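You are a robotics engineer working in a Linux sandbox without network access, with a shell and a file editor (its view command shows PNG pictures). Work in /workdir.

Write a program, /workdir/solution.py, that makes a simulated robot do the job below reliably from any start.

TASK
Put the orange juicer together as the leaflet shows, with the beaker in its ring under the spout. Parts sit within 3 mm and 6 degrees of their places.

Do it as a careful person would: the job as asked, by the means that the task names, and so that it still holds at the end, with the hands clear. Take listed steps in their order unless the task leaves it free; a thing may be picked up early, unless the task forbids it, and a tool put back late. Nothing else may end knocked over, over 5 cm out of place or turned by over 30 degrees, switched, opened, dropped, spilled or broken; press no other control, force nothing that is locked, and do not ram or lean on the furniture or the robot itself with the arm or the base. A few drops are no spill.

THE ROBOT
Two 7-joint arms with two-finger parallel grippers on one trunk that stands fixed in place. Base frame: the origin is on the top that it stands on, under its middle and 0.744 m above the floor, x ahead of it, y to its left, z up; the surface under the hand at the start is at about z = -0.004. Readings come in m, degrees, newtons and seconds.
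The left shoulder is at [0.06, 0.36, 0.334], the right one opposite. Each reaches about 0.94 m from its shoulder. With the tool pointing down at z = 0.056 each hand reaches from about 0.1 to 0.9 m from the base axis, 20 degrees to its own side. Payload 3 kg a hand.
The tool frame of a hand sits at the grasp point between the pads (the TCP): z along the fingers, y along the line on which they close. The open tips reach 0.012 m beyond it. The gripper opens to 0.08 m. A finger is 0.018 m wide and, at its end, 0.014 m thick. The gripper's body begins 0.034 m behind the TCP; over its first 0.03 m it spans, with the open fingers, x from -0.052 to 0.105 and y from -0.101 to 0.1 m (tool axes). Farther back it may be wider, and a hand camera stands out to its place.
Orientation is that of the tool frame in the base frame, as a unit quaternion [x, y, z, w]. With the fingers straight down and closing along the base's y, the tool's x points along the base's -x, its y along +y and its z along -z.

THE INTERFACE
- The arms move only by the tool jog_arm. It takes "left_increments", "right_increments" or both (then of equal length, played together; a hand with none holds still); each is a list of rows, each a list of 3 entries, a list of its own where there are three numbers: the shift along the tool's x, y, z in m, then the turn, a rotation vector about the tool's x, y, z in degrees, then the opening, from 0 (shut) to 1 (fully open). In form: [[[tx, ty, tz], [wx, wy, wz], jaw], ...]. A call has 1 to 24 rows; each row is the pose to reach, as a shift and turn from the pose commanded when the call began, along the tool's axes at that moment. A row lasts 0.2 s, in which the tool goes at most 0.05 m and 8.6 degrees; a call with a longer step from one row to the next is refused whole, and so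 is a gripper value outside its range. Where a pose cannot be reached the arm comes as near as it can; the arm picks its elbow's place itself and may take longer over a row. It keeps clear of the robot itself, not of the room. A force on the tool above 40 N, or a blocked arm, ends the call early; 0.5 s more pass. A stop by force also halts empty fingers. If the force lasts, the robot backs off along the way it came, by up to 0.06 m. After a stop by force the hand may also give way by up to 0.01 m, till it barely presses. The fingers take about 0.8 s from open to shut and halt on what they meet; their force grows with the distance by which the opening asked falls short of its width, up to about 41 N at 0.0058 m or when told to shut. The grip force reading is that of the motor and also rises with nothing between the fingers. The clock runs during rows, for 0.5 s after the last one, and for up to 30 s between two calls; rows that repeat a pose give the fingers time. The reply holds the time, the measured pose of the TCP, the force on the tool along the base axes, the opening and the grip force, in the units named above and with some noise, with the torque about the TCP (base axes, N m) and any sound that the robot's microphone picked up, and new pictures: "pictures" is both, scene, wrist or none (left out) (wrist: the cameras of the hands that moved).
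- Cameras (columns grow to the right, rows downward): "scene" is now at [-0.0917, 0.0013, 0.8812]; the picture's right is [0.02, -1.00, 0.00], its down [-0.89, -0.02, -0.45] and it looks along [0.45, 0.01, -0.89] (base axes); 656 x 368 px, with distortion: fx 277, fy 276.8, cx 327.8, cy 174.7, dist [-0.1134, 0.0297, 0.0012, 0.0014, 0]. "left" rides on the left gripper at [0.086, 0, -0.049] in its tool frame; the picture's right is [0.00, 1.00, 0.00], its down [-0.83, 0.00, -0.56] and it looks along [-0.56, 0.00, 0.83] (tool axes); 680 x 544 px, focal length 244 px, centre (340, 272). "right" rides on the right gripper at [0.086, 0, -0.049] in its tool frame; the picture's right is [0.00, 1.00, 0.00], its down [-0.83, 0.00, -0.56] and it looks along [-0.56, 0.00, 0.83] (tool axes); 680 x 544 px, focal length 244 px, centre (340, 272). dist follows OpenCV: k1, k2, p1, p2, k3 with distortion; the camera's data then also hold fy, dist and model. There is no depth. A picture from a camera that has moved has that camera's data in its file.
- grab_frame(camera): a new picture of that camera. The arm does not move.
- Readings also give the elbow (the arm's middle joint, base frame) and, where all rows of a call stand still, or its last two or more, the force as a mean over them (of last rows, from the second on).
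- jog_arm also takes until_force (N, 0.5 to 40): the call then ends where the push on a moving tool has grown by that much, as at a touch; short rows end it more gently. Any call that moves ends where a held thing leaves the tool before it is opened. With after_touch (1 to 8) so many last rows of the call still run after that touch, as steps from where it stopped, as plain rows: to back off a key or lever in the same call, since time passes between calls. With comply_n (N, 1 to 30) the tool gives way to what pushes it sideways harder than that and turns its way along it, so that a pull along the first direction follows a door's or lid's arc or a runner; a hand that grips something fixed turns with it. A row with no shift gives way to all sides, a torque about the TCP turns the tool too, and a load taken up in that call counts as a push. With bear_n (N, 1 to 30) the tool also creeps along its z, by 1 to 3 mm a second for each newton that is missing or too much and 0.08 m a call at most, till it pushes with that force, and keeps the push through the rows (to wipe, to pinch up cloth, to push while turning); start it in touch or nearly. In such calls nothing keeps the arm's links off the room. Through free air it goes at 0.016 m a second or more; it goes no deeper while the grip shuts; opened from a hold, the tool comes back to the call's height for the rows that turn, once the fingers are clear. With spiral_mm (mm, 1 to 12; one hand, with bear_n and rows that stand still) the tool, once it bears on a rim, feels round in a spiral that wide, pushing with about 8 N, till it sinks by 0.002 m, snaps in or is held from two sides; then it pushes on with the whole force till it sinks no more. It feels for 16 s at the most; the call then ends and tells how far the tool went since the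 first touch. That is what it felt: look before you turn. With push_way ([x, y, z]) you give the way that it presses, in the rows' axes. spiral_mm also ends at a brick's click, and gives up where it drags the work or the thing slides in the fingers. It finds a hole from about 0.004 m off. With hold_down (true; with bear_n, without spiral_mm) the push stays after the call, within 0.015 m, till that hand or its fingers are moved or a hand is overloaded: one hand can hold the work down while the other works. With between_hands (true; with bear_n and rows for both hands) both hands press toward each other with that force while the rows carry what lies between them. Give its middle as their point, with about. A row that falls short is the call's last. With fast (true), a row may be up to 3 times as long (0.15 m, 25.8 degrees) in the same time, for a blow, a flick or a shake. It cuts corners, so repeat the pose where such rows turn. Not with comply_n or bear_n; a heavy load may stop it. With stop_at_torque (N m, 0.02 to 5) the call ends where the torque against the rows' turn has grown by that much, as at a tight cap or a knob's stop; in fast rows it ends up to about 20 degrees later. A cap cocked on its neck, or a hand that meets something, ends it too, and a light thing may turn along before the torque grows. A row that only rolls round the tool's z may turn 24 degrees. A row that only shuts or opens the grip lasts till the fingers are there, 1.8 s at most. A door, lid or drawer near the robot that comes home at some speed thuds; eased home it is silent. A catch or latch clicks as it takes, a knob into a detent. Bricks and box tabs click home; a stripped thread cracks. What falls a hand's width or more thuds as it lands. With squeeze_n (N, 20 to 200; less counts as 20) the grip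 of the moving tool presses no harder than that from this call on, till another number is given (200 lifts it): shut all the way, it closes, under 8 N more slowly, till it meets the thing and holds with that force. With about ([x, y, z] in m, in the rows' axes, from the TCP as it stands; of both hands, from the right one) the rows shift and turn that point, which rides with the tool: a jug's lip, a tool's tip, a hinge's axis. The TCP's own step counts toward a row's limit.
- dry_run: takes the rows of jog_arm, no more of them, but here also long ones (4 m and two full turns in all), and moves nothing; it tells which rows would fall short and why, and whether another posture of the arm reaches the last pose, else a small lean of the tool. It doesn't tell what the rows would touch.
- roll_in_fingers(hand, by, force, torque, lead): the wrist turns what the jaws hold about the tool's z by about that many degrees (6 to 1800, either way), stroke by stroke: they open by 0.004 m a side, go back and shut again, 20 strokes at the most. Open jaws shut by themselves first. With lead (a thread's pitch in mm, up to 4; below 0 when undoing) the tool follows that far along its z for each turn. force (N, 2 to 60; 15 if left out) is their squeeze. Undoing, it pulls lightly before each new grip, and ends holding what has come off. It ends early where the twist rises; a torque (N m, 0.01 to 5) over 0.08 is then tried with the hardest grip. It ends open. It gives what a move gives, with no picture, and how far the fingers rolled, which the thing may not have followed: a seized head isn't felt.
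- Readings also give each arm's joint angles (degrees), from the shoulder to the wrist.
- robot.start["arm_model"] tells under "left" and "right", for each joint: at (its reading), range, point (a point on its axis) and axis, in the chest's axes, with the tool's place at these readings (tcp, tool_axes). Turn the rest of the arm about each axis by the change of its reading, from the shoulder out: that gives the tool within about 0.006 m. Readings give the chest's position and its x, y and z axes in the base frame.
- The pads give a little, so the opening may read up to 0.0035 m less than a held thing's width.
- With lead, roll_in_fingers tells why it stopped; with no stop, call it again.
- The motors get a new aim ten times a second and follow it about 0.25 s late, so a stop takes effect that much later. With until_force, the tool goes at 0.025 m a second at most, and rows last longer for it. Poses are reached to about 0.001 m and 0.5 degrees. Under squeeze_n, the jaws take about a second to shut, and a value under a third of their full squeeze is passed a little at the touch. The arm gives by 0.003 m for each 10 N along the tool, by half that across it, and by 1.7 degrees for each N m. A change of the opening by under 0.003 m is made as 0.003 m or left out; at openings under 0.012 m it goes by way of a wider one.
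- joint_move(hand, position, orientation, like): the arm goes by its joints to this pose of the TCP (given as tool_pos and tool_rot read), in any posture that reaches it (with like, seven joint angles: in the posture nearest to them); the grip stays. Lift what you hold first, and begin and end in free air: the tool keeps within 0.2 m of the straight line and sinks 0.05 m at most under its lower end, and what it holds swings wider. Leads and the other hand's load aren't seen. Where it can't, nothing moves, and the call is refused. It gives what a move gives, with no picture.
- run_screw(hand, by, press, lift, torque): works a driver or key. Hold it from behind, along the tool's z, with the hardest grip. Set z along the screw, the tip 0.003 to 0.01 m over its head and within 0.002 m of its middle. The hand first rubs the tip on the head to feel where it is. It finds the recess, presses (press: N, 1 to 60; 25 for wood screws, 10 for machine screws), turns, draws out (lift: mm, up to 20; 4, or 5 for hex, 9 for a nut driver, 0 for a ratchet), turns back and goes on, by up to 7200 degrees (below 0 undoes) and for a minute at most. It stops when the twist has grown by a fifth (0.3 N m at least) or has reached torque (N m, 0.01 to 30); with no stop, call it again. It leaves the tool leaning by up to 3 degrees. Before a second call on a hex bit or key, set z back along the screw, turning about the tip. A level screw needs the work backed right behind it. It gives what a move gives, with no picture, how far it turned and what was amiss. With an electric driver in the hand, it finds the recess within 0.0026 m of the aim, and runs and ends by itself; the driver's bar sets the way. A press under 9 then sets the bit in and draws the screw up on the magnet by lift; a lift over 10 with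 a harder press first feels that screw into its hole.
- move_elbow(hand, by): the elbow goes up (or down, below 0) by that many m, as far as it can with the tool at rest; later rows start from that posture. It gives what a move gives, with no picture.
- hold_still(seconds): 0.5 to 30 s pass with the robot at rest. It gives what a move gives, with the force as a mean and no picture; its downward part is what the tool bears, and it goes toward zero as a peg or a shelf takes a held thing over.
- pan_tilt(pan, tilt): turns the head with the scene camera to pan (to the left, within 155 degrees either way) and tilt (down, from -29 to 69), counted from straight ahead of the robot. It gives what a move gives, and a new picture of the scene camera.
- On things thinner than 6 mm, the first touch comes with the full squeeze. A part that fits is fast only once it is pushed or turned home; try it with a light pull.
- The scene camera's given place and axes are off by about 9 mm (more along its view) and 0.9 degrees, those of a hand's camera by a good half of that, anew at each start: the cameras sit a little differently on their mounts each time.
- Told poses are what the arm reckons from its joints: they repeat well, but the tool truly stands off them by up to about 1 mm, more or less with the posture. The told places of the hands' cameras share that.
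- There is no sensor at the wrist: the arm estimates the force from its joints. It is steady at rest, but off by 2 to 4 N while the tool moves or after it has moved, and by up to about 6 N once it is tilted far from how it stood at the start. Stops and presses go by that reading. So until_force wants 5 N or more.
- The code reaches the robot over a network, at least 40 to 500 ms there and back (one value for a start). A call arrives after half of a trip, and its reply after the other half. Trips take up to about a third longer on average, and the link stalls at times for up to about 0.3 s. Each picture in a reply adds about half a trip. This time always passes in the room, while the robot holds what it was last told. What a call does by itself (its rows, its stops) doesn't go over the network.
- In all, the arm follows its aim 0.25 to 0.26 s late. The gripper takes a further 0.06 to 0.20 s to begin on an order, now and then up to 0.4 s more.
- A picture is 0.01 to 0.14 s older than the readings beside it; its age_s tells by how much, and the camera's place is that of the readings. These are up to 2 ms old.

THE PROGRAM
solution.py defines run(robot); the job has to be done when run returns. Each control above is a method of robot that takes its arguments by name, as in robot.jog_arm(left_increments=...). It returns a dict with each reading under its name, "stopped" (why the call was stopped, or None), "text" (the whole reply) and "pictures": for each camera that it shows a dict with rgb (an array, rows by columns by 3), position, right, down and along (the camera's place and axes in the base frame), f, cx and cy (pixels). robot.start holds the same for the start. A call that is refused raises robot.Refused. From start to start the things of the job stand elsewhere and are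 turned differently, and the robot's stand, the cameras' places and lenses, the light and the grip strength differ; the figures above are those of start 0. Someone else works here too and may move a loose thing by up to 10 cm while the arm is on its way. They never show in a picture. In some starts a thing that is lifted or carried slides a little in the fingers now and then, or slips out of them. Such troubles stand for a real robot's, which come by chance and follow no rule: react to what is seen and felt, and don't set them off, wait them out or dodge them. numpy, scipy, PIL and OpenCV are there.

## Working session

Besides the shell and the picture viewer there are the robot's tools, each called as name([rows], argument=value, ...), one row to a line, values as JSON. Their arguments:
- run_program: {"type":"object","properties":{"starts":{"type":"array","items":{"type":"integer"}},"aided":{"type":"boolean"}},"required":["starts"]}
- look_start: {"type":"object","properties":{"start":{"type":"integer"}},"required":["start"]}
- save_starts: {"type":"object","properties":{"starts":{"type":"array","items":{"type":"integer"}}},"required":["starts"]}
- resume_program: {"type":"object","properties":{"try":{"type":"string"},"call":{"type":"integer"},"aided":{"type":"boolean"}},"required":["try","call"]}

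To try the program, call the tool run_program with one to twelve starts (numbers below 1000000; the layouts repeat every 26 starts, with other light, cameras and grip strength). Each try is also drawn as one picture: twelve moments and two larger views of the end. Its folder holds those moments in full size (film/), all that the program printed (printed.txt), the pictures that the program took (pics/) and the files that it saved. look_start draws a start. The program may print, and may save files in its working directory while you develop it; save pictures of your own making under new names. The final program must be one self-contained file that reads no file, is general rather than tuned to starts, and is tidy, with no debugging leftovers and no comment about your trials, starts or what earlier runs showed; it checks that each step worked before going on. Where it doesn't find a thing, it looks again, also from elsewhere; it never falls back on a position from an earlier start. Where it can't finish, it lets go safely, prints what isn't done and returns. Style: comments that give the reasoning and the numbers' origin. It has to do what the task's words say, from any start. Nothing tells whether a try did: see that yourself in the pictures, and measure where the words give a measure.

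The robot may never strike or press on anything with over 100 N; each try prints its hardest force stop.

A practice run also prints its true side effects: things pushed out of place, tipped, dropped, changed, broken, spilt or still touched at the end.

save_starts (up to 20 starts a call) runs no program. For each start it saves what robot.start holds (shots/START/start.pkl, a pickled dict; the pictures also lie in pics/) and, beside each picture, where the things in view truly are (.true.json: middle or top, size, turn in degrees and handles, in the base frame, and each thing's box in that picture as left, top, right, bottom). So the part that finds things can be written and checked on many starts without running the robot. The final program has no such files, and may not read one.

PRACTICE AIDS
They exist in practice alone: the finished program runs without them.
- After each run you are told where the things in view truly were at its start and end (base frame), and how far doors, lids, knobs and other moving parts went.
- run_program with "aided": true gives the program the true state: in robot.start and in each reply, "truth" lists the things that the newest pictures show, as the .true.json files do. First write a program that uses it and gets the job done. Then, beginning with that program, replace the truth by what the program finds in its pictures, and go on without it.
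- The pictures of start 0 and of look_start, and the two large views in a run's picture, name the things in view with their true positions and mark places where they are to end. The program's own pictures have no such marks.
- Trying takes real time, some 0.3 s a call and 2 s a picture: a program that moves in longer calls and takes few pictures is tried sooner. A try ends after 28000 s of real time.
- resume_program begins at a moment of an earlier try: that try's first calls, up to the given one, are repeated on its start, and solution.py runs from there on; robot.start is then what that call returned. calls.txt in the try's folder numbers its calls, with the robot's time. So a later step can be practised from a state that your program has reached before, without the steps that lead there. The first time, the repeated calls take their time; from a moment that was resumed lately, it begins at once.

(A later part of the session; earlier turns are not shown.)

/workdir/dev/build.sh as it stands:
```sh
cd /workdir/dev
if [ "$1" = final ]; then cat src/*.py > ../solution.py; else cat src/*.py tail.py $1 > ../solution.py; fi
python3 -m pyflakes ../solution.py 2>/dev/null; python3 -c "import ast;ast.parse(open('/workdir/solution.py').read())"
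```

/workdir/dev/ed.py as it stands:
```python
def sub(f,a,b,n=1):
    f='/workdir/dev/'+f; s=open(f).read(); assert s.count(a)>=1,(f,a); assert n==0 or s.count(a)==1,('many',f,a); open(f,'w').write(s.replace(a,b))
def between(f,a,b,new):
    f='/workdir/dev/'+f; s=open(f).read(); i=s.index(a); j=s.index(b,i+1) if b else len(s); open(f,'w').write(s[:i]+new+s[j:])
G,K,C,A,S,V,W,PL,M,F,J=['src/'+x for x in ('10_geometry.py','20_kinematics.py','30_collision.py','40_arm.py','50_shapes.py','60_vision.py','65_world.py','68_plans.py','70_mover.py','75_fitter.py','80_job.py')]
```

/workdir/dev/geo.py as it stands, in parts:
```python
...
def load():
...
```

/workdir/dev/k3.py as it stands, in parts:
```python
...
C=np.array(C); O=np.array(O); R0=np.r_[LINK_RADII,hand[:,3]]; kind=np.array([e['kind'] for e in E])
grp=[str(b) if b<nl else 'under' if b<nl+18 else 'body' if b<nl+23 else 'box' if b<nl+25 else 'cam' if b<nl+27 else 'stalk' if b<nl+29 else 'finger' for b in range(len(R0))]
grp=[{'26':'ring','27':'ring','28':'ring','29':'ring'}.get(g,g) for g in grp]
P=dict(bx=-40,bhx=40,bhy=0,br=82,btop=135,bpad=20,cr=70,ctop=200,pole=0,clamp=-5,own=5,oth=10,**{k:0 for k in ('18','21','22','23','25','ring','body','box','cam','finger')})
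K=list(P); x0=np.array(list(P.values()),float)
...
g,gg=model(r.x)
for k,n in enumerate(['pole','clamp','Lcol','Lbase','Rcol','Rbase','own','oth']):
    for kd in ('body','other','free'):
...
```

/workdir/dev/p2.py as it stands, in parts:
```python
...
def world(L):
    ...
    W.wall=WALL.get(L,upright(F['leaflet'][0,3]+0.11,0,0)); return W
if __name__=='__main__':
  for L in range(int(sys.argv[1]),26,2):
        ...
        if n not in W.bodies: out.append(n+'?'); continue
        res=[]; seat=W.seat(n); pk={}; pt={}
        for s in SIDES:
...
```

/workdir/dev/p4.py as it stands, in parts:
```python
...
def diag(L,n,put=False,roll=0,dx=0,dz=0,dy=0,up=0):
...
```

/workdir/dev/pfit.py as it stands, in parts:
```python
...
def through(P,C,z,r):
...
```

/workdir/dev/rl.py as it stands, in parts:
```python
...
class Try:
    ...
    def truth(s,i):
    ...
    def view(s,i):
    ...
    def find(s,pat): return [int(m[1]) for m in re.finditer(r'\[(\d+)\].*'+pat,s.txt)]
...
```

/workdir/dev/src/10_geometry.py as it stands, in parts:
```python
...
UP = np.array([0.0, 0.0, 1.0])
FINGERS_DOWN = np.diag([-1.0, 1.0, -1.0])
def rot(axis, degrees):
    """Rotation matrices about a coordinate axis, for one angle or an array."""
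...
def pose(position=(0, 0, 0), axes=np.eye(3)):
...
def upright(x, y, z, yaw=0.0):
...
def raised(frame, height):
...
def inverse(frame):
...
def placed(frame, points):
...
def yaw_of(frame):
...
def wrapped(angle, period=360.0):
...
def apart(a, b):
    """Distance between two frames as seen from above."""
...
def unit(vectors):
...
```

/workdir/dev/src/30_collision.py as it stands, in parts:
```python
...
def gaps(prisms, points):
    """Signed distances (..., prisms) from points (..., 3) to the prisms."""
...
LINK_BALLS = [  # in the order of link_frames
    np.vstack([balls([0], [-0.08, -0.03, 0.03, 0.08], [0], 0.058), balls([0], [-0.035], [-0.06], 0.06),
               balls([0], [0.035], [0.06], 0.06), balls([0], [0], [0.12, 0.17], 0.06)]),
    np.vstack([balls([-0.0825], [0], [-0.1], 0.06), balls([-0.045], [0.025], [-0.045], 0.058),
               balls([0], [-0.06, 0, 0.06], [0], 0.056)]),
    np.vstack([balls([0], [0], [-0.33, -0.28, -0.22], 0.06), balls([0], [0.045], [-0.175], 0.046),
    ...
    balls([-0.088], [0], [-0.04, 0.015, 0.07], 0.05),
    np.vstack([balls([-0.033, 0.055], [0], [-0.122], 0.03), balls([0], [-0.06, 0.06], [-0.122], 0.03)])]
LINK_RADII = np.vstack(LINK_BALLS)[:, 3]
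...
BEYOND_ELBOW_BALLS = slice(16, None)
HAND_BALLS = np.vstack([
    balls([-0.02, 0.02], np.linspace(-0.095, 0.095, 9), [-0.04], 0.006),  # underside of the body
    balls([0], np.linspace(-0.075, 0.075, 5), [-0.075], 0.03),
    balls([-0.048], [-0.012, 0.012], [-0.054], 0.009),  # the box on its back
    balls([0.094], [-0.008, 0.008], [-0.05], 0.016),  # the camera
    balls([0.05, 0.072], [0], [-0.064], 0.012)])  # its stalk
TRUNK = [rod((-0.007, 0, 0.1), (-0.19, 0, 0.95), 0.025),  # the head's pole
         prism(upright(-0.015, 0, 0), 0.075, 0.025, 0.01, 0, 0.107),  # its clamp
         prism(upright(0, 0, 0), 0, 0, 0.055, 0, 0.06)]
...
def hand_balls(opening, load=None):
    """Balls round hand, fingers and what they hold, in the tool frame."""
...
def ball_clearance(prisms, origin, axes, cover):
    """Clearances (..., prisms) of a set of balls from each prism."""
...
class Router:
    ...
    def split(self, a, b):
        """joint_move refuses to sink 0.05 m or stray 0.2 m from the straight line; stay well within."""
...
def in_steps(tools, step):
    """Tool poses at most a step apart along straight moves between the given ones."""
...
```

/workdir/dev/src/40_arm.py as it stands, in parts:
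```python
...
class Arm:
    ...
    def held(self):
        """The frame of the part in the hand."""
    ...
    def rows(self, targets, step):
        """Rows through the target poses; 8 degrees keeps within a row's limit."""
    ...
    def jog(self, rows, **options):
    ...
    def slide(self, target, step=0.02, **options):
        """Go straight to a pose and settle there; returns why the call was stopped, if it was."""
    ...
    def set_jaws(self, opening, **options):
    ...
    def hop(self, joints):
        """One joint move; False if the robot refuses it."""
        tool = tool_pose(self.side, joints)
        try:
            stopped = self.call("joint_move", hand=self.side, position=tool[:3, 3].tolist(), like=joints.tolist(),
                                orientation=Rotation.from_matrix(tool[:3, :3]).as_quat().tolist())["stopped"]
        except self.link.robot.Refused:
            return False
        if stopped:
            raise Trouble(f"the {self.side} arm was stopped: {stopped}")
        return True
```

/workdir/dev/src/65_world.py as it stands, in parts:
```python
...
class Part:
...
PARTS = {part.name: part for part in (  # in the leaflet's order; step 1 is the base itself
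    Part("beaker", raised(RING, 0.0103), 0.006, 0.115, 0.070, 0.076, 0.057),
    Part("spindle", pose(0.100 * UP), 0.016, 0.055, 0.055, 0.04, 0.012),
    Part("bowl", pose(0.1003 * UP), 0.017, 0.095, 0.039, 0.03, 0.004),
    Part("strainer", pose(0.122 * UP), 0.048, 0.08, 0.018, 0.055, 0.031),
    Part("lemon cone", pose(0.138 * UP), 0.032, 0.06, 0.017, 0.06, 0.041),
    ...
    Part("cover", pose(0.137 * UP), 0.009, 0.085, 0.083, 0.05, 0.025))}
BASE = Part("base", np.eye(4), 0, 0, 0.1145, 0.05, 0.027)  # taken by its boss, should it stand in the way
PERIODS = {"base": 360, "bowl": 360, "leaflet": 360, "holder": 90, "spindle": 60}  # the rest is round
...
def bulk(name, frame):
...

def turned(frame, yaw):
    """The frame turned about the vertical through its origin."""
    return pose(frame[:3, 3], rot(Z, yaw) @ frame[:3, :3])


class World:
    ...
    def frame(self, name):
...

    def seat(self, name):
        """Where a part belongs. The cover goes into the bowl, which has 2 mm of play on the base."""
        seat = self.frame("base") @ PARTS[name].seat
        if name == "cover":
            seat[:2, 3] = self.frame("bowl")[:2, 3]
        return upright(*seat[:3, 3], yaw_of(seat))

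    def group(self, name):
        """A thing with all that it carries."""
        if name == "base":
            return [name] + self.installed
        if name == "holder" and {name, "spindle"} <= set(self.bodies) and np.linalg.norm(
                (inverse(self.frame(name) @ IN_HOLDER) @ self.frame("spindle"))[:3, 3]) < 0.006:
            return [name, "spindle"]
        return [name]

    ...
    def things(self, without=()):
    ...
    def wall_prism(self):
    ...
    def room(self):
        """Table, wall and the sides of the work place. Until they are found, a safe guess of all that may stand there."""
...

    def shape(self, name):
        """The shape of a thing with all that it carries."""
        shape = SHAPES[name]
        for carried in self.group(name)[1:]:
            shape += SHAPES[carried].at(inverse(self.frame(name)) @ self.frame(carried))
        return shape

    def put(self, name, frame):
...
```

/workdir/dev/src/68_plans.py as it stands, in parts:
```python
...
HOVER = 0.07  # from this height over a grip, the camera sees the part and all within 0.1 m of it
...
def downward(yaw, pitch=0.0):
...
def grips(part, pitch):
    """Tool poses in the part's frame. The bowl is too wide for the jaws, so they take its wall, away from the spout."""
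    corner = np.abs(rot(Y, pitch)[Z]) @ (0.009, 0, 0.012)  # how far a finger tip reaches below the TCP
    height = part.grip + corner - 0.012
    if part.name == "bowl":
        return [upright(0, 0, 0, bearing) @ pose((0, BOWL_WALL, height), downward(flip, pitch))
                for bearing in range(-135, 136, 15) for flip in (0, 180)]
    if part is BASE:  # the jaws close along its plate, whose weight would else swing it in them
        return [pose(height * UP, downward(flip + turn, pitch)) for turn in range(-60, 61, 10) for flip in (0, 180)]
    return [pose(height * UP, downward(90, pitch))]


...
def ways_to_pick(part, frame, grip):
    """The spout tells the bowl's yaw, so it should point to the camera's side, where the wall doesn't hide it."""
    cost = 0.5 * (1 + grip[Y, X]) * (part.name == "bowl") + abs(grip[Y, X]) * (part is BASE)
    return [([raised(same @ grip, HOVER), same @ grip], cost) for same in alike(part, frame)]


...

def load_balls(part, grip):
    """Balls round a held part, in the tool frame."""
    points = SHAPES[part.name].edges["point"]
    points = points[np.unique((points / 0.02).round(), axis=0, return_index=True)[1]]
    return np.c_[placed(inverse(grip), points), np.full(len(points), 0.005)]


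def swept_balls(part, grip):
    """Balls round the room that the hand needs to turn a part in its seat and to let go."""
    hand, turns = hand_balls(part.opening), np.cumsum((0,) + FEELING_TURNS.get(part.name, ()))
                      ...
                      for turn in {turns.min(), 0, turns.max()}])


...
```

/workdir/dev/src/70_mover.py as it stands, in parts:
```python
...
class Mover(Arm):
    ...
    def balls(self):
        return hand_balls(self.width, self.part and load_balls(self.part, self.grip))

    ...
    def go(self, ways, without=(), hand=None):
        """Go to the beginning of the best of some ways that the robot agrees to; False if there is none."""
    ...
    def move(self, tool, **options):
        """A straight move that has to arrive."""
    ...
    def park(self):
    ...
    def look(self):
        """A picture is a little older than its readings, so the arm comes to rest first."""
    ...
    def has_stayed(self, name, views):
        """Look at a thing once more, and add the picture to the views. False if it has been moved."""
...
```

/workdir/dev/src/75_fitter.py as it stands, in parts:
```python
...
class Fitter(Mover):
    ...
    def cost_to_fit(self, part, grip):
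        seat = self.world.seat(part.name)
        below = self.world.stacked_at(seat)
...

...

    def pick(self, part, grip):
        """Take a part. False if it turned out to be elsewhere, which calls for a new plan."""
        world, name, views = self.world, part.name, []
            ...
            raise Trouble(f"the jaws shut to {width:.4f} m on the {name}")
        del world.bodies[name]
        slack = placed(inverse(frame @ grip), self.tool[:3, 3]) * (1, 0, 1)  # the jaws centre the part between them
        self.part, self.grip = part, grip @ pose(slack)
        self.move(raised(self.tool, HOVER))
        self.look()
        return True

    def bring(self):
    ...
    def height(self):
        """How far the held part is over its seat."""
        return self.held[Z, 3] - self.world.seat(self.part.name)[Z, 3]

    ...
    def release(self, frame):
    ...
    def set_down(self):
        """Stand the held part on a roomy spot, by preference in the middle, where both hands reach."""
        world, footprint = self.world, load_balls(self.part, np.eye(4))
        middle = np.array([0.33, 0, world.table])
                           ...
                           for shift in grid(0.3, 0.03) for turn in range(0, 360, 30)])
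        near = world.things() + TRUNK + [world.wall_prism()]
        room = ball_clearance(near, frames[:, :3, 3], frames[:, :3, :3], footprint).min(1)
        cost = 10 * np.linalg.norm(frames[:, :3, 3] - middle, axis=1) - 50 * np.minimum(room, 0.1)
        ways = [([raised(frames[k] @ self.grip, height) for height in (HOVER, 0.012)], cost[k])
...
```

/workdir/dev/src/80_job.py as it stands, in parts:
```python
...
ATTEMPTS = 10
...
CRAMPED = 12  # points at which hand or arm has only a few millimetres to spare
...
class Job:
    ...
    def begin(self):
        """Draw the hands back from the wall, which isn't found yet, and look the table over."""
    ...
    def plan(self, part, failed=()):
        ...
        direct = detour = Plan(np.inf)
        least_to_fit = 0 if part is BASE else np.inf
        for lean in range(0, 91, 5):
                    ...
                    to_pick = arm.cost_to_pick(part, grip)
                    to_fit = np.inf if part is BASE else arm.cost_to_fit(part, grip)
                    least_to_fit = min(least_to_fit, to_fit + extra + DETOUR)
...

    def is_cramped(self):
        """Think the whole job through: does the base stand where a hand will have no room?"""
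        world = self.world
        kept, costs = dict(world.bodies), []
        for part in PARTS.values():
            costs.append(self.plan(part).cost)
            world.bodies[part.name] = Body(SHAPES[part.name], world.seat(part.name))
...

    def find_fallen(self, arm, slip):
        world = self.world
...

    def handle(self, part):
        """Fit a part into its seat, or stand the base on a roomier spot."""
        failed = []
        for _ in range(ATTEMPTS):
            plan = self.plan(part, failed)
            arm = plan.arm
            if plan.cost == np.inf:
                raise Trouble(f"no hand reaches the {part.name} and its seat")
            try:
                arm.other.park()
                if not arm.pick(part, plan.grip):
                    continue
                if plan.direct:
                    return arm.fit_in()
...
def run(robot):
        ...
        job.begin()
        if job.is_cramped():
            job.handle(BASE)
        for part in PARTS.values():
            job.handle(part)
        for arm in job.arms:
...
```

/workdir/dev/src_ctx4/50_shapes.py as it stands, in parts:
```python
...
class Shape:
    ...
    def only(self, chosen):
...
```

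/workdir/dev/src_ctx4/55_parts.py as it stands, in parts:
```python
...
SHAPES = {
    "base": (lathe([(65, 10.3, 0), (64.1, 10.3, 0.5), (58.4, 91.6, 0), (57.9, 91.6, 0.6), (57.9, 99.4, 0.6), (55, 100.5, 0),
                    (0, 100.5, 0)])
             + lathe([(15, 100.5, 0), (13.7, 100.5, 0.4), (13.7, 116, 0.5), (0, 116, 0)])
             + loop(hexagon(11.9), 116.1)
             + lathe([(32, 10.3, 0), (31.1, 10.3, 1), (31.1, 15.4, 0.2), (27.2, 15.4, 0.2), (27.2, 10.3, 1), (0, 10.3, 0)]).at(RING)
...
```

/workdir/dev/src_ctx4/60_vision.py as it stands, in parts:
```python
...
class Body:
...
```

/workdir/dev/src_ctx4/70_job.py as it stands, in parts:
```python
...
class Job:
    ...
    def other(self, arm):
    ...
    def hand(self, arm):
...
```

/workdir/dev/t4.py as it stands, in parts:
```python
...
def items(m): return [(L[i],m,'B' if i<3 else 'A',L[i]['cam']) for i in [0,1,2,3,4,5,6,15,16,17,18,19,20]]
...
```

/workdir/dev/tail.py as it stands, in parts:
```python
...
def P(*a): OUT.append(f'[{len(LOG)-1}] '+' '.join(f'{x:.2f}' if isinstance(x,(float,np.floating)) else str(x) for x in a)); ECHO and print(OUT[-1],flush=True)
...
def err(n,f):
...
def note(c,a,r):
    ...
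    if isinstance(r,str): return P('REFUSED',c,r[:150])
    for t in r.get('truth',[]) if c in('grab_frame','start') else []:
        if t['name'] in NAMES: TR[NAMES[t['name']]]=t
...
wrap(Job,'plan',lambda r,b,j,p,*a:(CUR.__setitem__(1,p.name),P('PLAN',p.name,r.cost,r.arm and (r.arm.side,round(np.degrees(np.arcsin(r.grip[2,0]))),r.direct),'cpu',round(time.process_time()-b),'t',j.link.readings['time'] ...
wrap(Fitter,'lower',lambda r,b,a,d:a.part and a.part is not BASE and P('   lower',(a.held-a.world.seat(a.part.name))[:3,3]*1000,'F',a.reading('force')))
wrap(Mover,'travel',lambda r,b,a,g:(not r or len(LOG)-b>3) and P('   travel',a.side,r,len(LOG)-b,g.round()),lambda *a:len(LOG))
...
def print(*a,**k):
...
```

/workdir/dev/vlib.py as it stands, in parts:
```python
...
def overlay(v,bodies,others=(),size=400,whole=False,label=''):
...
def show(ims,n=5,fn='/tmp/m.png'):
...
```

```bash
cd /workdir/dev; cat > e4.py <<'E'
def _run(robot):
    j=Job(robot); j.begin(); l,r=j.arms; D=[]
    for a,o,sg in ((r,l,1),(l,r,-1)):
        o.park(); a.set_jaws(0.06)
        print(a.go([([pose((0.36,-0.05*sg,0.22),downward(0))],0)]))
        ax=downward(-90*sg,56); 
        if (ax@[-.56,0,.83])[2]<-0.3: ax=downward(-90*sg,-56)
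        print(o.go([([pose(np.array([0.36,(d-0.05)*sg,0.33])-ax@[0.086,0,-0.049],ax)],d) for d in (0.27,0.3)]),ax@[-.56,0,.83])
        for yaw in (0,45,90,135):
            a.slide(pose((0.36,-0.05*sg,0.22),downward(yaw*sg))); v=o.look(); D.append((a.side,a.joints,a.tool,v.frame,v.focal,v.centre,v.image.astype(np.uint8)))
    pickle.dump(D,open('hand.pkl','wb'))
E
sh build.sh e4.py
```

```text
(no output)
```

run_program(starts=[0], aided=true)

```text
start 0: the program ran to its end; ended at 148 s after 72 calls; force stops 0; side effects: none; picture: runs/023_start0/film.png
truly, at the start (base frame, m): juicer base middle [0.372, 0.024, 0.054], turned 88.0 degrees; juice beaker middle [0.39, -0.131, 0.034], turned 159.0 degrees; drive spindle middle [0.316, 0.195, 0.036], turned -61.0 degrees; juicer bowl middle [0.376, 0.386, 0.019], turned -148.0 degrees; pulp strainer middle [0.195, -0.236, 0.004], turned -36.0 degrees; lemon cone middle [0.207, 0.285, 0.018], turned 84.0 degrees; orange cone middle [0.167, 0.168, 0.023], turned -88.0 degrees; dust cover middle [0.472, -0.28, 0.04], turned -16.0 degrees; leaflet middle [0.613, 0.338, 0.129], turned -88.0 degrees; spindle holder middle [0.316, 0.195, 0.008], turned -61.0 degrees
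truly, at the end (base frame, m): juicer base middle [0.372, 0.024, 0.054], turned 88.0 degrees; juice beaker middle [0.39, -0.131, 0.034], turned 159.0 degrees; drive spindle middle [0.316, 0.195, 0.036], turned -61.0 degrees; juicer bowl middle [0.376, 0.386, 0.019], turned -148.0 degrees; pulp strainer middle [0.195, -0.236, 0.004], turned -36.0 degrees; lemon cone middle [0.207, 0.285, 0.018], turned 84.0 degrees; orange cone middle [0.167, 0.168, 0.023], turned -88.0 degrees; dust cover middle [0.472, -0.28, 0.04], turned -16.0 degrees; spindle holder middle [0.316, 0.195, 0.008], turned -61.0 degrees; leaflet middle [0.613, 0.338, 0.129], turned -88.0 degrees
True
True [ 0. -1.  0.]
True
True [0. 1. 0.]
```

```bash
cd /workdir/dev; cat > h1.py <<'E'
from vlib import *
D=pickle.load(open('../runs/023_start0/hand.pkl','rb')); ims=[]
for s,q,T,F,f,c,im in D:
    h=np.vstack([hand_balls(0.06),LINK_BALLS[4]]); P=placed(inverse(F)@T,h[:,:3]); U=P[:,:2]/P[:,2:]*f+c
    m=placed(inverse(F)@T,[0,0,-0.09]); m=m[:2]/m[2]*f+c; k=1.7; M=np.array([[k,0,210-k*m[0]],[0,k,190-k*m[1]]]); im=cv2.warpAffine(im[...,::-1].copy(),M,(420,380),flags=cv2.INTER_CUBIC); im=((im/255.)**0.6*255).astype(np.uint8)
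    for u,p,r in zip(U,P,h[:,3]): cv2.circle(im,tuple((u*k+M[:,2]).round().astype(int)),int(r/p[2]*f*k),(0,160,0),1)
    ims.append(im)
show(ims,4)
E
python3 h1.py
```

```text
(no output)
```

View /tmp/m.png

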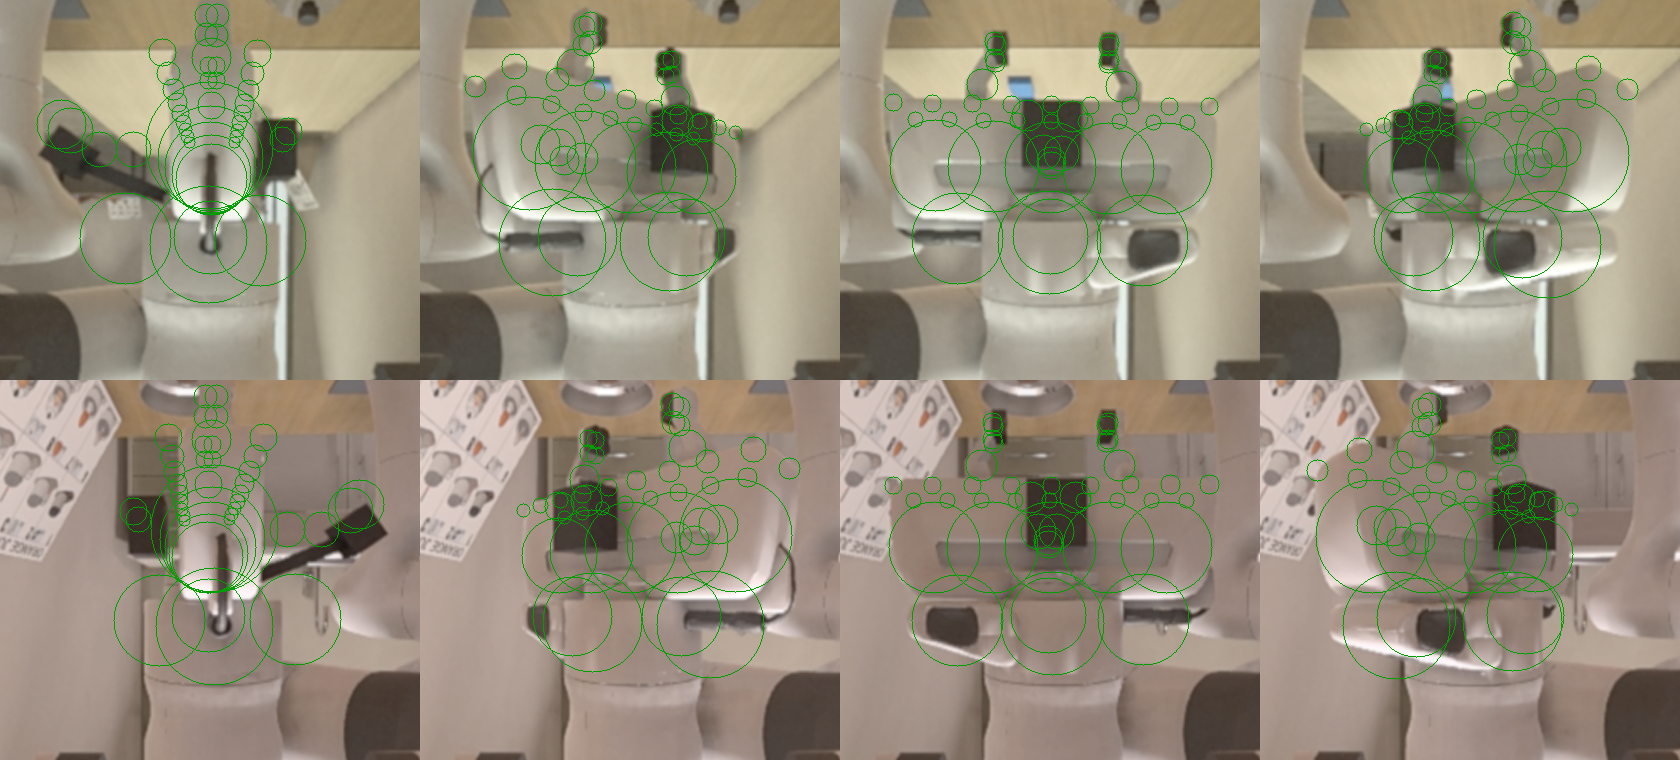

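```bash
cd /workdir/dev; python3 - <<'E'
from ed import *
sub(C,"np.vstack([balls([-0.033, 0.055], [0], [-0.122], 0.03), balls([0], [-0.06, 0.06], [-0.122], 0.03)])]","np.vstack([balls([-0.02, 0.02], [0], [-0.125], 0.027), balls([0], [-0.066, 0.066], [-0.128], 0.025)])]")
between(C,"HAND_BALLS = ","TRUNK = [",'''HAND_BALLS = np.vstack([
    balls([-0.015, 0.015], np.linspace(-0.096, 0.096, 9), [-0.041], 0.007),  # underside of the body
    balls([0], np.linspace(-0.074, 0.074, 5), [-0.077], 0.03),
    balls([-0.047], [-0.011, 0.011], [-0.05, -0.075], 0.008),  # the box on its back
    balls([0.092], [-0.008, 0.008], [-0.056], 0.015),  # the camera
    balls([0.045, 0.07], [0], [-0.075], 0.012)])  # its stalk
''')
s=open('k3.py').read().replace("b<nl+25 else 'cam' if b<nl+27 else 'stalk' if b<nl+29","b<nl+27 else 'cam' if b<nl+29 else 'stalk' if b<nl+31").replace("br=82,btop=135,bpad=20","br=102,btop=150,bpad=0")
s=s[:s.index("for k,n in enumerate(['pole'")]+'''
T=[TRUNK[4],TRUNK[7]]; G=(gaps(T,C[:,8:])-R0[8:,None]).min(2); m=np.isin(g.argmin(1),(3,5))&(kind=='body'); gr=np.array(grp)[8:][G.argmin(1)]
for k in set(gr[m]): print(k,(m&(gr==k)).sum(),np.percentile(G.min(1)[m&(gr==k)]*1000,[0,10,50,90,100]))
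'''
open('k3.py','w').write(s)
s=open('p4.py').read(); s=s[:s.index("diag(8,")]+'''
diag(8,'beaker',True);diag(8,'beaker',True,dy=-0.0275)
for L in (25,24): diag(L,'lemon cone'); diag(L,'lemon cone',dx=0.004,dz=0.004,up=0.006)
'''
open('p4.py','w').write(s)
E
export OMP_NUM_THREADS=1; python3 k3.py; python3 p4.py
```

```text
{'bx': -40.2, 'bhx': 39.7, 'bhy': 0.0, 'br': 98.8, 'btop': 146.8, 'bpad': 2.1, 'cr': 68.5, 'ctop': 200.0, 'pole': -4.9, 'clamp': -14.1, 'own': 4.8, 'oth': 9.9, '18': -13.5, '21': -13.2, '22': 0.3, '23': 8.0, '25': 0.0, 'ring': 11.3, 'body': 2.7, 'box': 3.7, 'cam': 2.0, 'finger': 7.2}
ring 15 [-2.8  2.1 11.5 16.1 30. ]
under 234 [-9.2 -2.1  0.7  4.3 18.7]
23 2 [-2.4 -2.1 -1.   0.1  0.4]
cam 92 [-9.4 -2.4  2.1  8.8 13.1]
finger 27 [ 2.1  4.8  7.2  8.9 10.3]
21 1 [11.4 11.4 11.4 11.4 11.4]
body 90 [-4.9 -1.3  2.9  8.2 33.1]
box 54 [0.1 2.2 4.2 5.8 8.6]
8 beaker 0 0 0 0 0 -> [310.  -4.   0.   0.   0.   0.] [('wall', 4), ('base', 4), ('leaflet', 4)]
8 beaker 0 0 0 -0.0275 0 -> [174.   6.   0.   0.   0.   0.] [('base', 17), ('wall', 17), ('base', 17)]
25 lemon cone 0 0 0 0 0 -> [ 91. -19.   0.   0.   0.   0.] [('bowl', 4), ('Lbase', 4), ('base', 4)]
25 lemon cone 0 0.004 0.004 0 0.006 -> [ 94. -15.   0.   4.  -4.   4.] [('Lbase', 5), ('bowl', 5), ('base', 7)]
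24 lemon cone 0 0 0 0 0 -> [ 34. -31.   0.   0.   0.   0.] [('Lbase', 9), ('holder', 9), ('table', 9)]
24 lemon cone 0 0.004 0.004 0 0.006 -> [ 29. -32.   0.   4.  -4.   6.] [('Lbase', 14), ('table', 14), ('holder', 17)]
```

```bash
cd /workdir/dev; cat > p4.py <<'E'
from p2 import *
rng=np.random.default_rng(0); np.set_printoptions(precision=0,suppress=True,linewidth=200)
def diag(L,n,early=False,roll=0,dx=0,dz=0,dy=0,up=0):
    W=world(L); part=PARTS[n]
    for k in PARTS:
        if k==n or early: break
        W.put(k,W.seat(k)); W.installed.append(k)
    f=W.frame(n)
    nm=['pole','clamp','foot','Lcol','Lbase','Lpl','Rcol','Rbase','Rpl']+['s','s','table','wall','next']+[k for k,b in W.bodies.items() if k!=n for _ in bulk(k,b.frame)]
    P=TRUNK+W.room()+W.things([n]); hand=np.vstack([hand_balls(part.opening if not dy else 0.08),LINK_BALLS[4],balls([0],[0],[-0.137,-0.19,-0.247],0.05)])
    lo=np.array([0,-70,-roll,-dx,-dz,0,-dy]); hi=np.array([360,70,roll,dx,0,up,dy]); t=nm.index('table')
    def ev(Xs):
        T=np.array([f@upright(0,0,x[5],x[0])@grips(part,x[1])[0]@pose((x[3],x[6],x[4]),rot(X,x[2])) for x in Xs]); g=ball_clearance(P,T[:,:3,3],T[:,:3,:3],hand); g[:,t]=np.minimum(ball_clearance(P,T[:,:3,3],T[:,:3,:3],HAND_BALLS)[:,t],(g[:,t]-0.004)*10); return g
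    Xs=rng.uniform(lo,hi,(4000,7))
    for it in range(8):
        g=ev(Xs); o=np.argsort(-g.min(1))[:30]; B=Xs[o]; G=g[o]; Xs=np.vstack([B,np.clip(np.repeat(B,20,0)+rng.normal(size=(600,7))*(hi-lo)*[.02,.03,.1,.2,.2,.2,.2],lo,hi)])
    print(L,n,early,roll,dx,dz,dy,up,'->',B[0]*[1,1,1,1e3,1e3,1e3,1e3],[(nm[k],round(G[0,k]*1000)) for k in np.argsort(G[0])[:3]],flush=True)
if __name__=='__main__':
  for e in (False,True):
    diag(25,'lemon cone',e); diag(25,'lemon cone',e,dy=0.015); diag(25,'lemon cone',e,dy=0.015,dx=0.004,dz=0.004,up=0.006); diag(25,'lemon cone',e,dy=0.015,dx=0.004,dz=0.004,up=0.006,roll=15)
  diag(24,'lemon cone',dy=0.015);diag(24,'lemon cone',dy=0.015,dx=0.004,dz=0.004,up=0.006)
E
OMP_NUM_THREADS=1 python3 p4.py
```

```text
25 lemon cone False 0 0 0 0 0 -> [ 91. -19.   0.   0.   0.   0.   0.] [('Lbase', 4), ('base', 4), ('bowl', 4)]
25 lemon cone False 0 0 0 0.015 0 -> [ 85. -21.   0.   0.   0.   0. -15.] [('Lbase', 7), ('base', 7), ('bowl', 8)]
25 lemon cone False 0 0.004 0.004 0.015 0.006 -> [ 87. -18.   0.   4.  -3.   3. -15.] [('Lbase', 8), ('base', 8), ('bowl', 9)]
25 lemon cone False 15 0.004 0.004 0.015 0.006 -> [ 83. -21. -15.   2.  -4.   6. -15.] [('Lbase', 15), ('bowl', 15), ('base', 16)]
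25 lemon cone True 0 0 0 0 0 -> [ 98. -23.   0.   0.   0.   0.   0.] [('Lbase', 8), ('base', 8), ('base', 8)]
25 lemon cone True 0 0 0 0.015 0 -> [ 97. -25.   0.   0.   0.   0. -15.] [('base', 11), ('base', 11), ('Lbase', 11)]
25 lemon cone True 0 0.004 0.004 0.015 0.006 -> [ 92. -23.   0.   3.  -3.   6. -15.] [('Lbase', 13), ('base', 14), ('base', 14)]
25 lemon cone True 15 0.004 0.004 0.015 0.006 -> [ 86. -22. -13.   4.  -4.   6. -15.] [('base', 16), ('Lbase', 16), ('base', 17)]
24 lemon cone False 0 0 0 0.015 0 -> [ 24. -29.   0.   0.   0.   0. -15.] [('Lbase', 12), ('holder', 13), ('table', 13)]
24 lemon cone False 0 0.004 0.004 0.015 0.006 -> [245.  55.   0.   4.  -4.   6. -15.] [('Lbase', 15), ('table', 16), ('holder', 16)]
```

```bash
cd /workdir/dev; python3 - <<'E'
from ed import *
sub(W,'''BASE = Part("base", np.eye(4), 0, 0, 0.1145, 0.05, 0.027)  # taken by its boss, should it stand in the way''','''BASE = Part("base", np.eye(4), 0, 0.07, 0.1145, 0.05, 0.027)  # drawn along by its boss, should it stand in the way''')
between(W,"    def seat(self","    def group",'''    def seat(self, part):
        """Where a part belongs. The cover goes into the bowl, which has 2 mm of play on the base."""
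        seat = self.frame("base") @ part.seat
        if part.name == "cover":
            seat[:2, 3] = self.frame("bowl")[:2, 3]
        return upright(*seat[:3, 3], yaw_of(seat))

''')
sub(F,"seat(part.name)","seat(part)",0); sub(F,"seat(self.part.name)","seat(self.part)",0); sub('tail.py',"seat(a.part.name)","seat(a.part)")
for f in ('p2.py','p4.py'): s=open(f).read().replace("W.seat(n)","W.seat(PARTS[n])").replace("W.seat(k)","W.seat(PARTS[k])"); open(f,'w').write(s)
between(PL,"    if part is BASE","    return [pose(height * UP, downward(90",'''    if part.name == "base":
        return [pose(height * UP, downward(yaw, pitch)) for yaw in range(0, 360, 10)]
''')
sub(PL,''' + abs(grip[Y, X]) * (part is BASE)
''','''
    if part.name == "base":  # the pads should push it, and not draw it along by friction
        cost = 2 * abs(unit(part.seat[:3, 3]) @ grip[:3, X])
''')
sub(F,'''    def pick(self, part, grip):
        """Take a part. False''','''    def grasp(self, part, grip):
        """Shut the jaws on a part. False''')
sub(F,"        del world.bodies[name]\n","")
sub(F,'''        self.move(raised(self.tool, HOVER))
        self.look()
        return True
''','''        return True

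    def lift(self):
        del self.world.bodies[self.part.name]
        self.move(raised(self.tool, HOVER))
        self.look()

    def drag(self):
        """The base, at 2.4 kg, is too heavy to carry by its boss. The arm's spring takes most of its weight instead."""
        goal = self.world.seat(self.part) @ self.grip
        self.jog(self.rows([raised(self.tool, 0.006), raised(goal, 0.006), goal], 0.0062))
        self.release(upright(*self.held[:2, 3], self.world.table, yaw_of(self.held)))
        self.has_stayed("base", [])
''')
sub(J,"0 if part is BASE else np.inf","np.inf"); sub(J,"np.inf if part is BASE else arm","arm")
between(J,"    def is_cramped","    def find_fallen",'''    def foresee(self, part, base):
        """The cost of a part's plan once its turn has come, with the base at some frame."""
        world, kept = self.world, self.world.bodies
        world.bodies = {name: copy(body) for name, body in kept.items()}
        world.put("base", base)
        for name in list(PARTS)[:list(PARTS).index(part.name)]:
            world.put(name, world.seat(PARTS[name]))
        cost = self.plan(part).cost
        world.bodies = kept
        return cost

    def make_room(self):
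        """Think the whole job through. If the base stands where it leaves a hand no room, draw it aside."""
        world, base = self.world, self.world.frame("base")
        cramped = [part for part in PARTS.values() if part.name not in world.installed and self.foresee(part, base) > CRAMPED]
        if not cramped:
            return
        steps = [pose(length * rot(Z, bearing)[:, X]) for length in (0.05, 0.1) for bearing in range(0, 360, 30)]
        rooms = [world.room_round("base", np.array(in_steps([base, base @ step], 0.02)[1:])) for step in steps]
        for k in np.argsort([-room[-1] for room in rooms])[:10]:
            if rooms[k].min() > 0.01 and all(self.foresee(part, base @ steps[k]) < CRAMPED for part in cramped):
                task = replace(BASE, seat=steps[k])
                plan = self.plan(task)
                if plan.direct:
                    plan.arm.other.park()
                    return plan.arm.drag() if plan.arm.grasp(task, plan.grip) else self.make_room()

''')
sub(J,'''                if not arm.pick(part, plan.grip):
                    continue
''','''                if not arm.grasp(part, plan.grip):
                    continue
                arm.lift()
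''')
sub(J,'''                if part is BASE:
                    return None
''','')
sub(J,'''        if job.is_cramped():
            job.handle(BASE)
        for part in PARTS.values():
''','''        for part in PARTS.values():
''')
sub(J,'''        for _ in range(ATTEMPTS):
''','''        for _ in range(ATTEMPTS):
            if "spindle" not in self.world.installed:
                self.make_room()
''')
sub(W,'''    def shape(self, name):''','''    def room_round(self, name, frames):
        """How far a thing would be from all else, at each of some frames."""
        rest = self.things(self.group(name)) + TRUNK + [self.wall_prism()]
        return ball_clearance(rest, frames[:, :3, 3], frames[:, :3, :3], balls_round(name)).min(1)

    def shape(self, name):''')
sub(W,'''def turned(frame''','''def balls_round(name, frame=np.eye(4)):
    """Small balls all over a thing's edges, about 0.02 m apart."""
    points = SHAPES[name].edges["point"]
    points = points[np.unique((points / 0.02).round(), axis=0, return_index=True)[1]]
    return np.c_[placed(frame, points), np.full(len(points), 0.005)]


def turned(frame''')
between(PL,"def load_balls","def swept_balls","")
sub(M,"load_balls(self.part, self.grip)","balls_round(self.part.name, inverse(self.grip))")
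sub(F,"world, footprint = self.world, load_balls(self.part, np.eye(4))","world = self.world")
between(F,"        near = world.things()","        cost = 10","        room = world.room_round(self.part.name, frames)\n")
E
cat > e3.py <<'E'
def _run(robot):
    j=Job(robot); j.begin(); w=j.world; b=w.frame('base')
    j.make_room()
    if apart(b,w.frame('base'))<0.01:
        steps = [pose(0.1 * rot(Z, bearing)[:, X]) for bearing in (0,180,30,150,-30,-150)]
        st=max(steps,key=lambda s:w.room_round('base',np.array([b@s]))[0]); t=replace(BASE,seat=st); p=j.plan(t); p.arm.other.park(); p.arm.grasp(t,p.grip) and p.arm.drag()
    print(err('base',w.frame('base')),TR['base']['tilt'])
E
sh build.sh e3.py
```

```text
(no output)
```

run_program(starts=[25,60,55], aided=true)

```text
start 25: the program ran to its end; ended at 119 s after 50 calls; force stops 0; side effects: none; picture: runs/024_start25/film.png
truly, at the start (base frame, m): juicer base middle [0.21, 0.095, 0.05], turned 91.0 degrees; juice beaker middle [0.339, -0.146, 0.029], turned 57.0 degrees; drive spindle middle [0.343, 0.258, 0.032], turned -101.0 degrees; juicer bowl middle [0.309, 0.438, 0.014], turned -63.0 degrees; pulp strainer middle [0.304, -0.297, 0.0], turned 18.0 degrees; lemon cone middle [0.152, 0.254, 0.013], turned -53.0 degrees; orange cone middle [0.461, -0.088, 0.019], turned -149.0 degrees; dust cover middle [0.491, -0.328, 0.036], turned -176.0 degrees; leaflet middle [0.627, 0.369, 0.125], turned -95.0 degrees; spindle holder middle [0.343, 0.258, 0.004], turned -101.0 degrees
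truly, at the end (base frame, m): juicer base middle [0.21, 0.095, 0.05], turned 91.0 degrees; juice beaker middle [0.339, -0.146, 0.029], turned 57.0 degrees; drive spindle middle [0.343, 0.258, 0.032], turned -101.0 degrees; juicer bowl middle [0.309, 0.438, 0.014], turned -63.0 degrees; pulp strainer middle [0.304, -0.297, 0.0], turned 18.0 degrees; lemon cone middle [0.152, 0.254, 0.013], turned -53.0 degrees; orange cone middle [0.461, -0.088, 0.019], turned -149.0 degrees; dust cover middle [0.491, -0.328, 0.036], turned -176.0 degrees; spindle holder middle [0.343, 0.258, 0.004], turned -101.0 degrees
Traceback (most recent call last):
  File "solution.py", line 1754, in run
    try: _run(robot)
         ~~~~^^^^^^^
  File "solution.py", line 1760, in _run
    j.make_room()
    ~~~~~~~~~~~^^
  File "solution.py", line 1649, in make_room
    return plan.arm.drag() if plan.arm.grasp(task, plan.grip) else self.make_room()
                              ~~~~~~~~~~~~~~^^^^^^^^^^^^^^^^^
  File "solution.py", line 1456, in grasp
    raise Trouble(f"the jaws shut to {width:.4f} m on the {name}")
<run_path>.Trouble: the jaws shut to 0.0239 m on the base

start 60: the program ran to its end; ended at 157 s after 61 calls; force stops 0; side effects: none; picture: runs/024_start60/film.png
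truly, at the start (base frame, m): juicer base middle [0.543, 0.014, 0.05], turned 89.0 degrees; juice beaker middle [0.188, -0.04, 0.03], turned -32.0 degrees; drive spindle middle [0.254, 0.089, 0.032], turned -122.0 degrees; juicer bowl middle [0.309, 0.391, 0.015], turned 118.0 degrees; pulp strainer middle [0.057, -0.191, 0.0], turned 175.0 degrees; lemon cone middle [0.258, 0.189, 0.014], turned -178.0 degrees; orange cone middle [0.405, -0.288, 0.019], turned -5.0 degrees; dust cover middle [0.389, -0.161, 0.036], turned -89.0 degrees; leaflet middle [0.616, 0.308, 0.125], turned -96.0 degrees; spindle holder middle [0.254, 0.089, 0.004], turned -122.0 degrees
truly, at the end (base frame, m): juicer base middle [0.452, 0.015, 0.05], turned 85.0 degrees; juice beaker middle [0.188, -0.04, 0.03], turned -32.0 degrees; drive spindle middle [0.254, 0.089, 0.032], turned -122.0 degrees; juicer bowl middle [0.309, 0.391, 0.015], turned 118.0 degrees; pulp strainer middle [0.057, -0.191, 0.0], turned 175.0 degrees; lemon cone middle [0.258, 0.189, 0.014], turned -178.0 degrees; orange cone middle [0.405, -0.288, 0.019], turned -5.0 degrees; dust cover middle [0.389, -0.161, 0.036], turned -89.0 degrees; spindle holder middle [0.254, 0.089, 0.004], turned -122.0 degrees; leaflet middle [0.616, 0.308, 0.125], turned -96.0 degrees
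err [0.  0.3 0.3] yaw -0.5 0

start 55: the program ran to its end; ended at 115 s after 55 calls; force stops 0; side effects: none; picture: runs/024_start55/film.png
truly, at the start (base frame, m): juicer base middle [0.346, 0.163, 0.056], turned -109.0 degrees; juice beaker middle [0.52, -0.123, 0.036], turned -132.0 degrees; drive spindle middle [0.157, 0.244, 0.038], turned -67.0 degrees; juicer bowl middle [0.326, 0.526, 0.021], turned -18.0 degrees; pulp strainer middle [0.184, -0.228, 0.006], turned -109.0 degrees; lemon cone middle [0.289, 0.318, 0.02], turned -82.0 degrees; orange cone middle [0.538, 0.024, 0.025], turned 29.0 degrees; dust cover middle [0.376, -0.074, 0.042], turned -176.0 degrees; leaflet middle [0.602, 0.411, 0.131], turned -90.0 degrees
truly, at the end (base frame, m): juicer base middle [0.293, 0.114, 0.056], turned -129.0 degrees; juice beaker middle [0.52, -0.123, 0.036], turned -132.0 degrees; drive spindle middle [0.157, 0.244, 0.038], turned -67.0 degrees; juicer bowl middle [0.326, 0.526, 0.021], turned -18.0 degrees; pulp strainer middle [0.184, -0.228, 0.006], turned -109.0 degrees; lemon cone middle [0.289, 0.318, 0.02], turned -82.0 degrees; orange cone middle [0.538, 0.024, 0.025], turned 29.0 degrees; dust cover middle [0.376, -0.074, 0.042], turned -176.0 degrees; spindle holder middle [0.157, 0.244, 0.01], turned -67.0 degrees; leaflet middle [0.602, 0.411, 0.131], turned -90.0 degrees
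err [-0.5  0.8  0.3] yaw 0.1 0
```

```bash
cd /workdir/dev; for s in 25 60 55; do grep -vE "^ +[a-z]" ../runs/024_start$s/dev.txt | grep -vE "PLAN (bowl|strainer|orange|cover)|File|\^|~" | cut -c1-170 | head -24; done; python3 - <<'E'
import pickle,numpy as np
for s in (25,60,55):
    L=pickle.load(open(f'../runs/024_start{s}/log.pkl','rb'))
    for i,(c,a,r) in enumerate(L):
        if 'squeeze_n' in a:
            sd=list(a)[0].split('_')[0]
            for c,a,r in L[i:i+3]: print(s,[r[sd+'_'+k] for k in ('tool_pos','grip_width','grasp_force','force','wrist_torque')],[(t['centre'],t['yaw'],t['tilt']) for t in r['truth'] if 'base' in t['name']],r['stopped'],[l for l in r['text'].split('\n') if 'sound' in l or 'hear' in l])
E
```

```text
[21]    travel left True 4 [-130.   -8.    0.  132.    0.   56.    0.]
[36] discover 8 -8.05 
[36] PLAN beaker 3.19 ('right', 0, True) cpu 1 t 65.40
[36] PLAN spindle 2.04 ('right', 0, True) cpu 0 t 65.40
[36] PLAN lemon cone inf None cpu 6 t 65.40
[36] PLAN lemon cone 6.33 ('right', -20, True) cpu 2 t 65.40
[36] PLAN base 1.63 ('right', 0, True) cpu 1 t 65.40
[41]    follow base 1 True [0.72] moved 1.2 err [-0.6  0.1 -0. ] yaw -0.3
[44]    follow base 1 True [0.67, 0.67, 0.13, 0.17] moved 0.3 err [-0.4  0.1 -0. ] yaw -0.2
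[47]    follow base 1 True [0.72] moved 0.2 err [-0.7  0.1 -0. ] yaw -0.1
[50] >>> Traceback (most recent call last):
<run_path>.Trouble: the jaws shut to 0.0239 m on the base

[50] END cpu 55.84
[21]    travel left True 4 [-130.   -8.    0.  132.    0.   56.    0.]
[36] discover 8 -7.68 
[36] PLAN beaker inf None cpu 7 t 70.60
[36] PLAN spindle 1.19 ('right', 0, True) cpu 0 t 70.60
[36] PLAN lemon cone 2.07 ('right', 0, True) cpu 1 t 70.60
[36] PLAN beaker 1.79 ('left', 0, True) cpu 1 t 70.60
[36] PLAN base 1.28 ('left', 0, True) cpu 1 t 70.60
[44]    travel left True 5 [ 41.  15.  -3. 124.   1.  41. -54.]
[47]    follow cover 1 False [0.29, 0.3, 0.26, 0.26] moved 0.0 err [-0.1 -0.6  0.3]
[47]    follow base 1 True [0.63, 0.63, 0.14, 0.63] moved 1.6 err [0.5 0.8 0.3] yaw -0.8
[50]    follow base 1 True [0.58, 0.58, 0.57, 0.11] moved 0.2 err [0.3 0.8 0.3] yaw -0.7
[53]    follow base 1 True [0.6, 0.6, 0.04, 0.06] moved 0.2 err [0.3 0.7 0.3] yaw -0.7
[61]    follow base 1 True [0.59, 0.59, 0.09, 0.1] moved 2.9 err [0.  0.3 0.3] yaw -0.5
[61] >>> err [0.  0.3 0.3] yaw -0.5 0
[61] END cpu 55.87
[36] discover 8 -1.73 
[36] PLAN beaker 1.73 ('right', 0, True) cpu 1 t 54.40
[36] PLAN spindle 4.26 ('right', -15, True) cpu 0 t 54.40
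[36] PLAN lemon cone 2.86 ('right', 0, True) cpu 1 t 54.40
[36] PLAN base 1.65 ('right', 0, True) cpu 1 t 54.40
[41]    follow base 1 True [0.88] moved 0.3 err [-0.9  0.6  0.3] yaw -0.3
[44]    follow base 1 True [0.78] moved 0.6 err [-0.4  0.4  0.3] yaw -0.2
[47]    follow base 1 True [0.63, 0.63, 0.18, 0.1] moved 0.2 err [-0.5  0.4  0.3] yaw -0.2
[55]    follow base 1 True [0.27, 0.86, 0.17, 0.09] moved 10.4 err [-0.5  0.8  0.3] yaw 0.1
[55] >>> err [-0.5  0.8  0.3] yaw 0.1 0
[55] END cpu 46.82
25 [[0.1697, 0.094, 0.1068], 0.0239, 37.7, [-1.9, 1.3, 0.7], [-0.26, -0.77, -0.32]] [([0.21, 0.095, 0.05], 91.0, 0)] None []
25 [[0.1697, 0.094, 0.1067], 0.05, 0.0, [-2.2, 1.4, 0.6], [-0.08, -0.28, -0.09]] [([0.21, 0.095, 0.05], 91.0, 0)] None []
60 [[0.5036, 0.0149, 0.106], 0.0275, 26.1, [0.6, 0.0, 1.6], [-0.04, -0.25, 0.5]] [([0.544, 0.014, 0.05], 89.0, 0)] None []
60 [[0.408, 0.0189, 0.11], 0.0279, 25.4, [13.7, 1.1, 5.3], [0.01, -0.2, 0.16]] [([0.45, 0.015, 0.054], 85.0, 2)] None []
60 [[0.4105, 0.0186, 0.1093], 0.0496, 0.1, [0.1, 0.2, 0.1], [0.2, 0.11, 0.25]] [([0.452, 0.015, 0.05], 85.0, 0)] None []
55 [[0.3836, 0.1506, 0.1126], 0.0274, 25.9, [-0.5, -1.1, 0.7], [-0.02, -0.25, 0.13]] [([0.346, 0.163, 0.056], -109.0, 0)] None []
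55 [[0.3121, 0.0896, 0.1187], 0.0243, 25.6, [9.0, 9.3, 7.2], [0.16, -0.4, 0.02]] [([0.29, 0.112, 0.059], -129.0, 4)] None []
55 [[0.3139, 0.0915, 0.1185], 0.0502, 0.1, [-0.7, -0.5, -0.3], [-0.1, -0.23, -0.04]] [([0.293, 0.114, 0.056], -129.0, 0)] None []
```

```bash
cd /workdir/dev; python3 - <<'E'
from vlib import *
for s in (25,60,55):
    L=pickle.load(open(f'../runs/024_start{s}/log.pkl','rb'))
    for i,(c,a,r) in enumerate(L):
        if 'squeeze_n' in a:
            sd=list(a)[0].split('_')[0]
            for c,a,r in L[i:i+2]: print(s,r[sd+'_grip_width'],[round(wrapped(yaw_of(pose(axes=Rotation.from_quat(r[sd+'_tool_rot']).as_matrix()@FINGERS_DOWN))-t['yaw'],60)) for t in r['truth'] if 'base' in t['name']])
E
```

```text
25 0.0239 [30]
25 0.05 [30]
60 0.0275 [-1]
60 0.0279 [3]
55 0.0274 [10]
55 0.0243 [30]
```

```bash
cd /workdir/dev; python3 - <<'E'
from ed import *
sub(PL,"for yaw in range(0, 360, 10)]","for yaw in range(30, 360, 60)]")
sub(W,"0.1145, 0.05, 0.027)","0.1145, 0.05, 0.024)")
sub(F,"[raised(self.tool, 0.006), raised(goal, 0.006), goal], 0.0062","[raised(self.tool, 0.007), raised(goal, 0.007), goal], 0.006")
E
sh build.sh; python3 - <<'E'
from rl import *
t=Try('024_start55'); ims=[]
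for i in (41,44):
    v=t.view(i); b=t.truth(i)['base']; sh=SHAPES['base']; sh=sh.only(sh.edges['point'][:,2]>0.1004); sh=sh.only(np.abs(sh.edges['point'][:,:2]).max(1)<0.02); ims.append(overlay(v,[Body(sh,b)],size=330)); 
t=Try('022_start8')
for i in t.find('follow holder')[:0]+[k for k,e in enumerate(t.L) if e[0]=='grab_frame' and 66<k<80][:3]:
    v=t.view(i); ims.append(overlay(v,[Body(SHAPES['spindle'],t.truth(i)['spindle'])],size=330))
show(ims,5)
E
```

```text
(no output)
```

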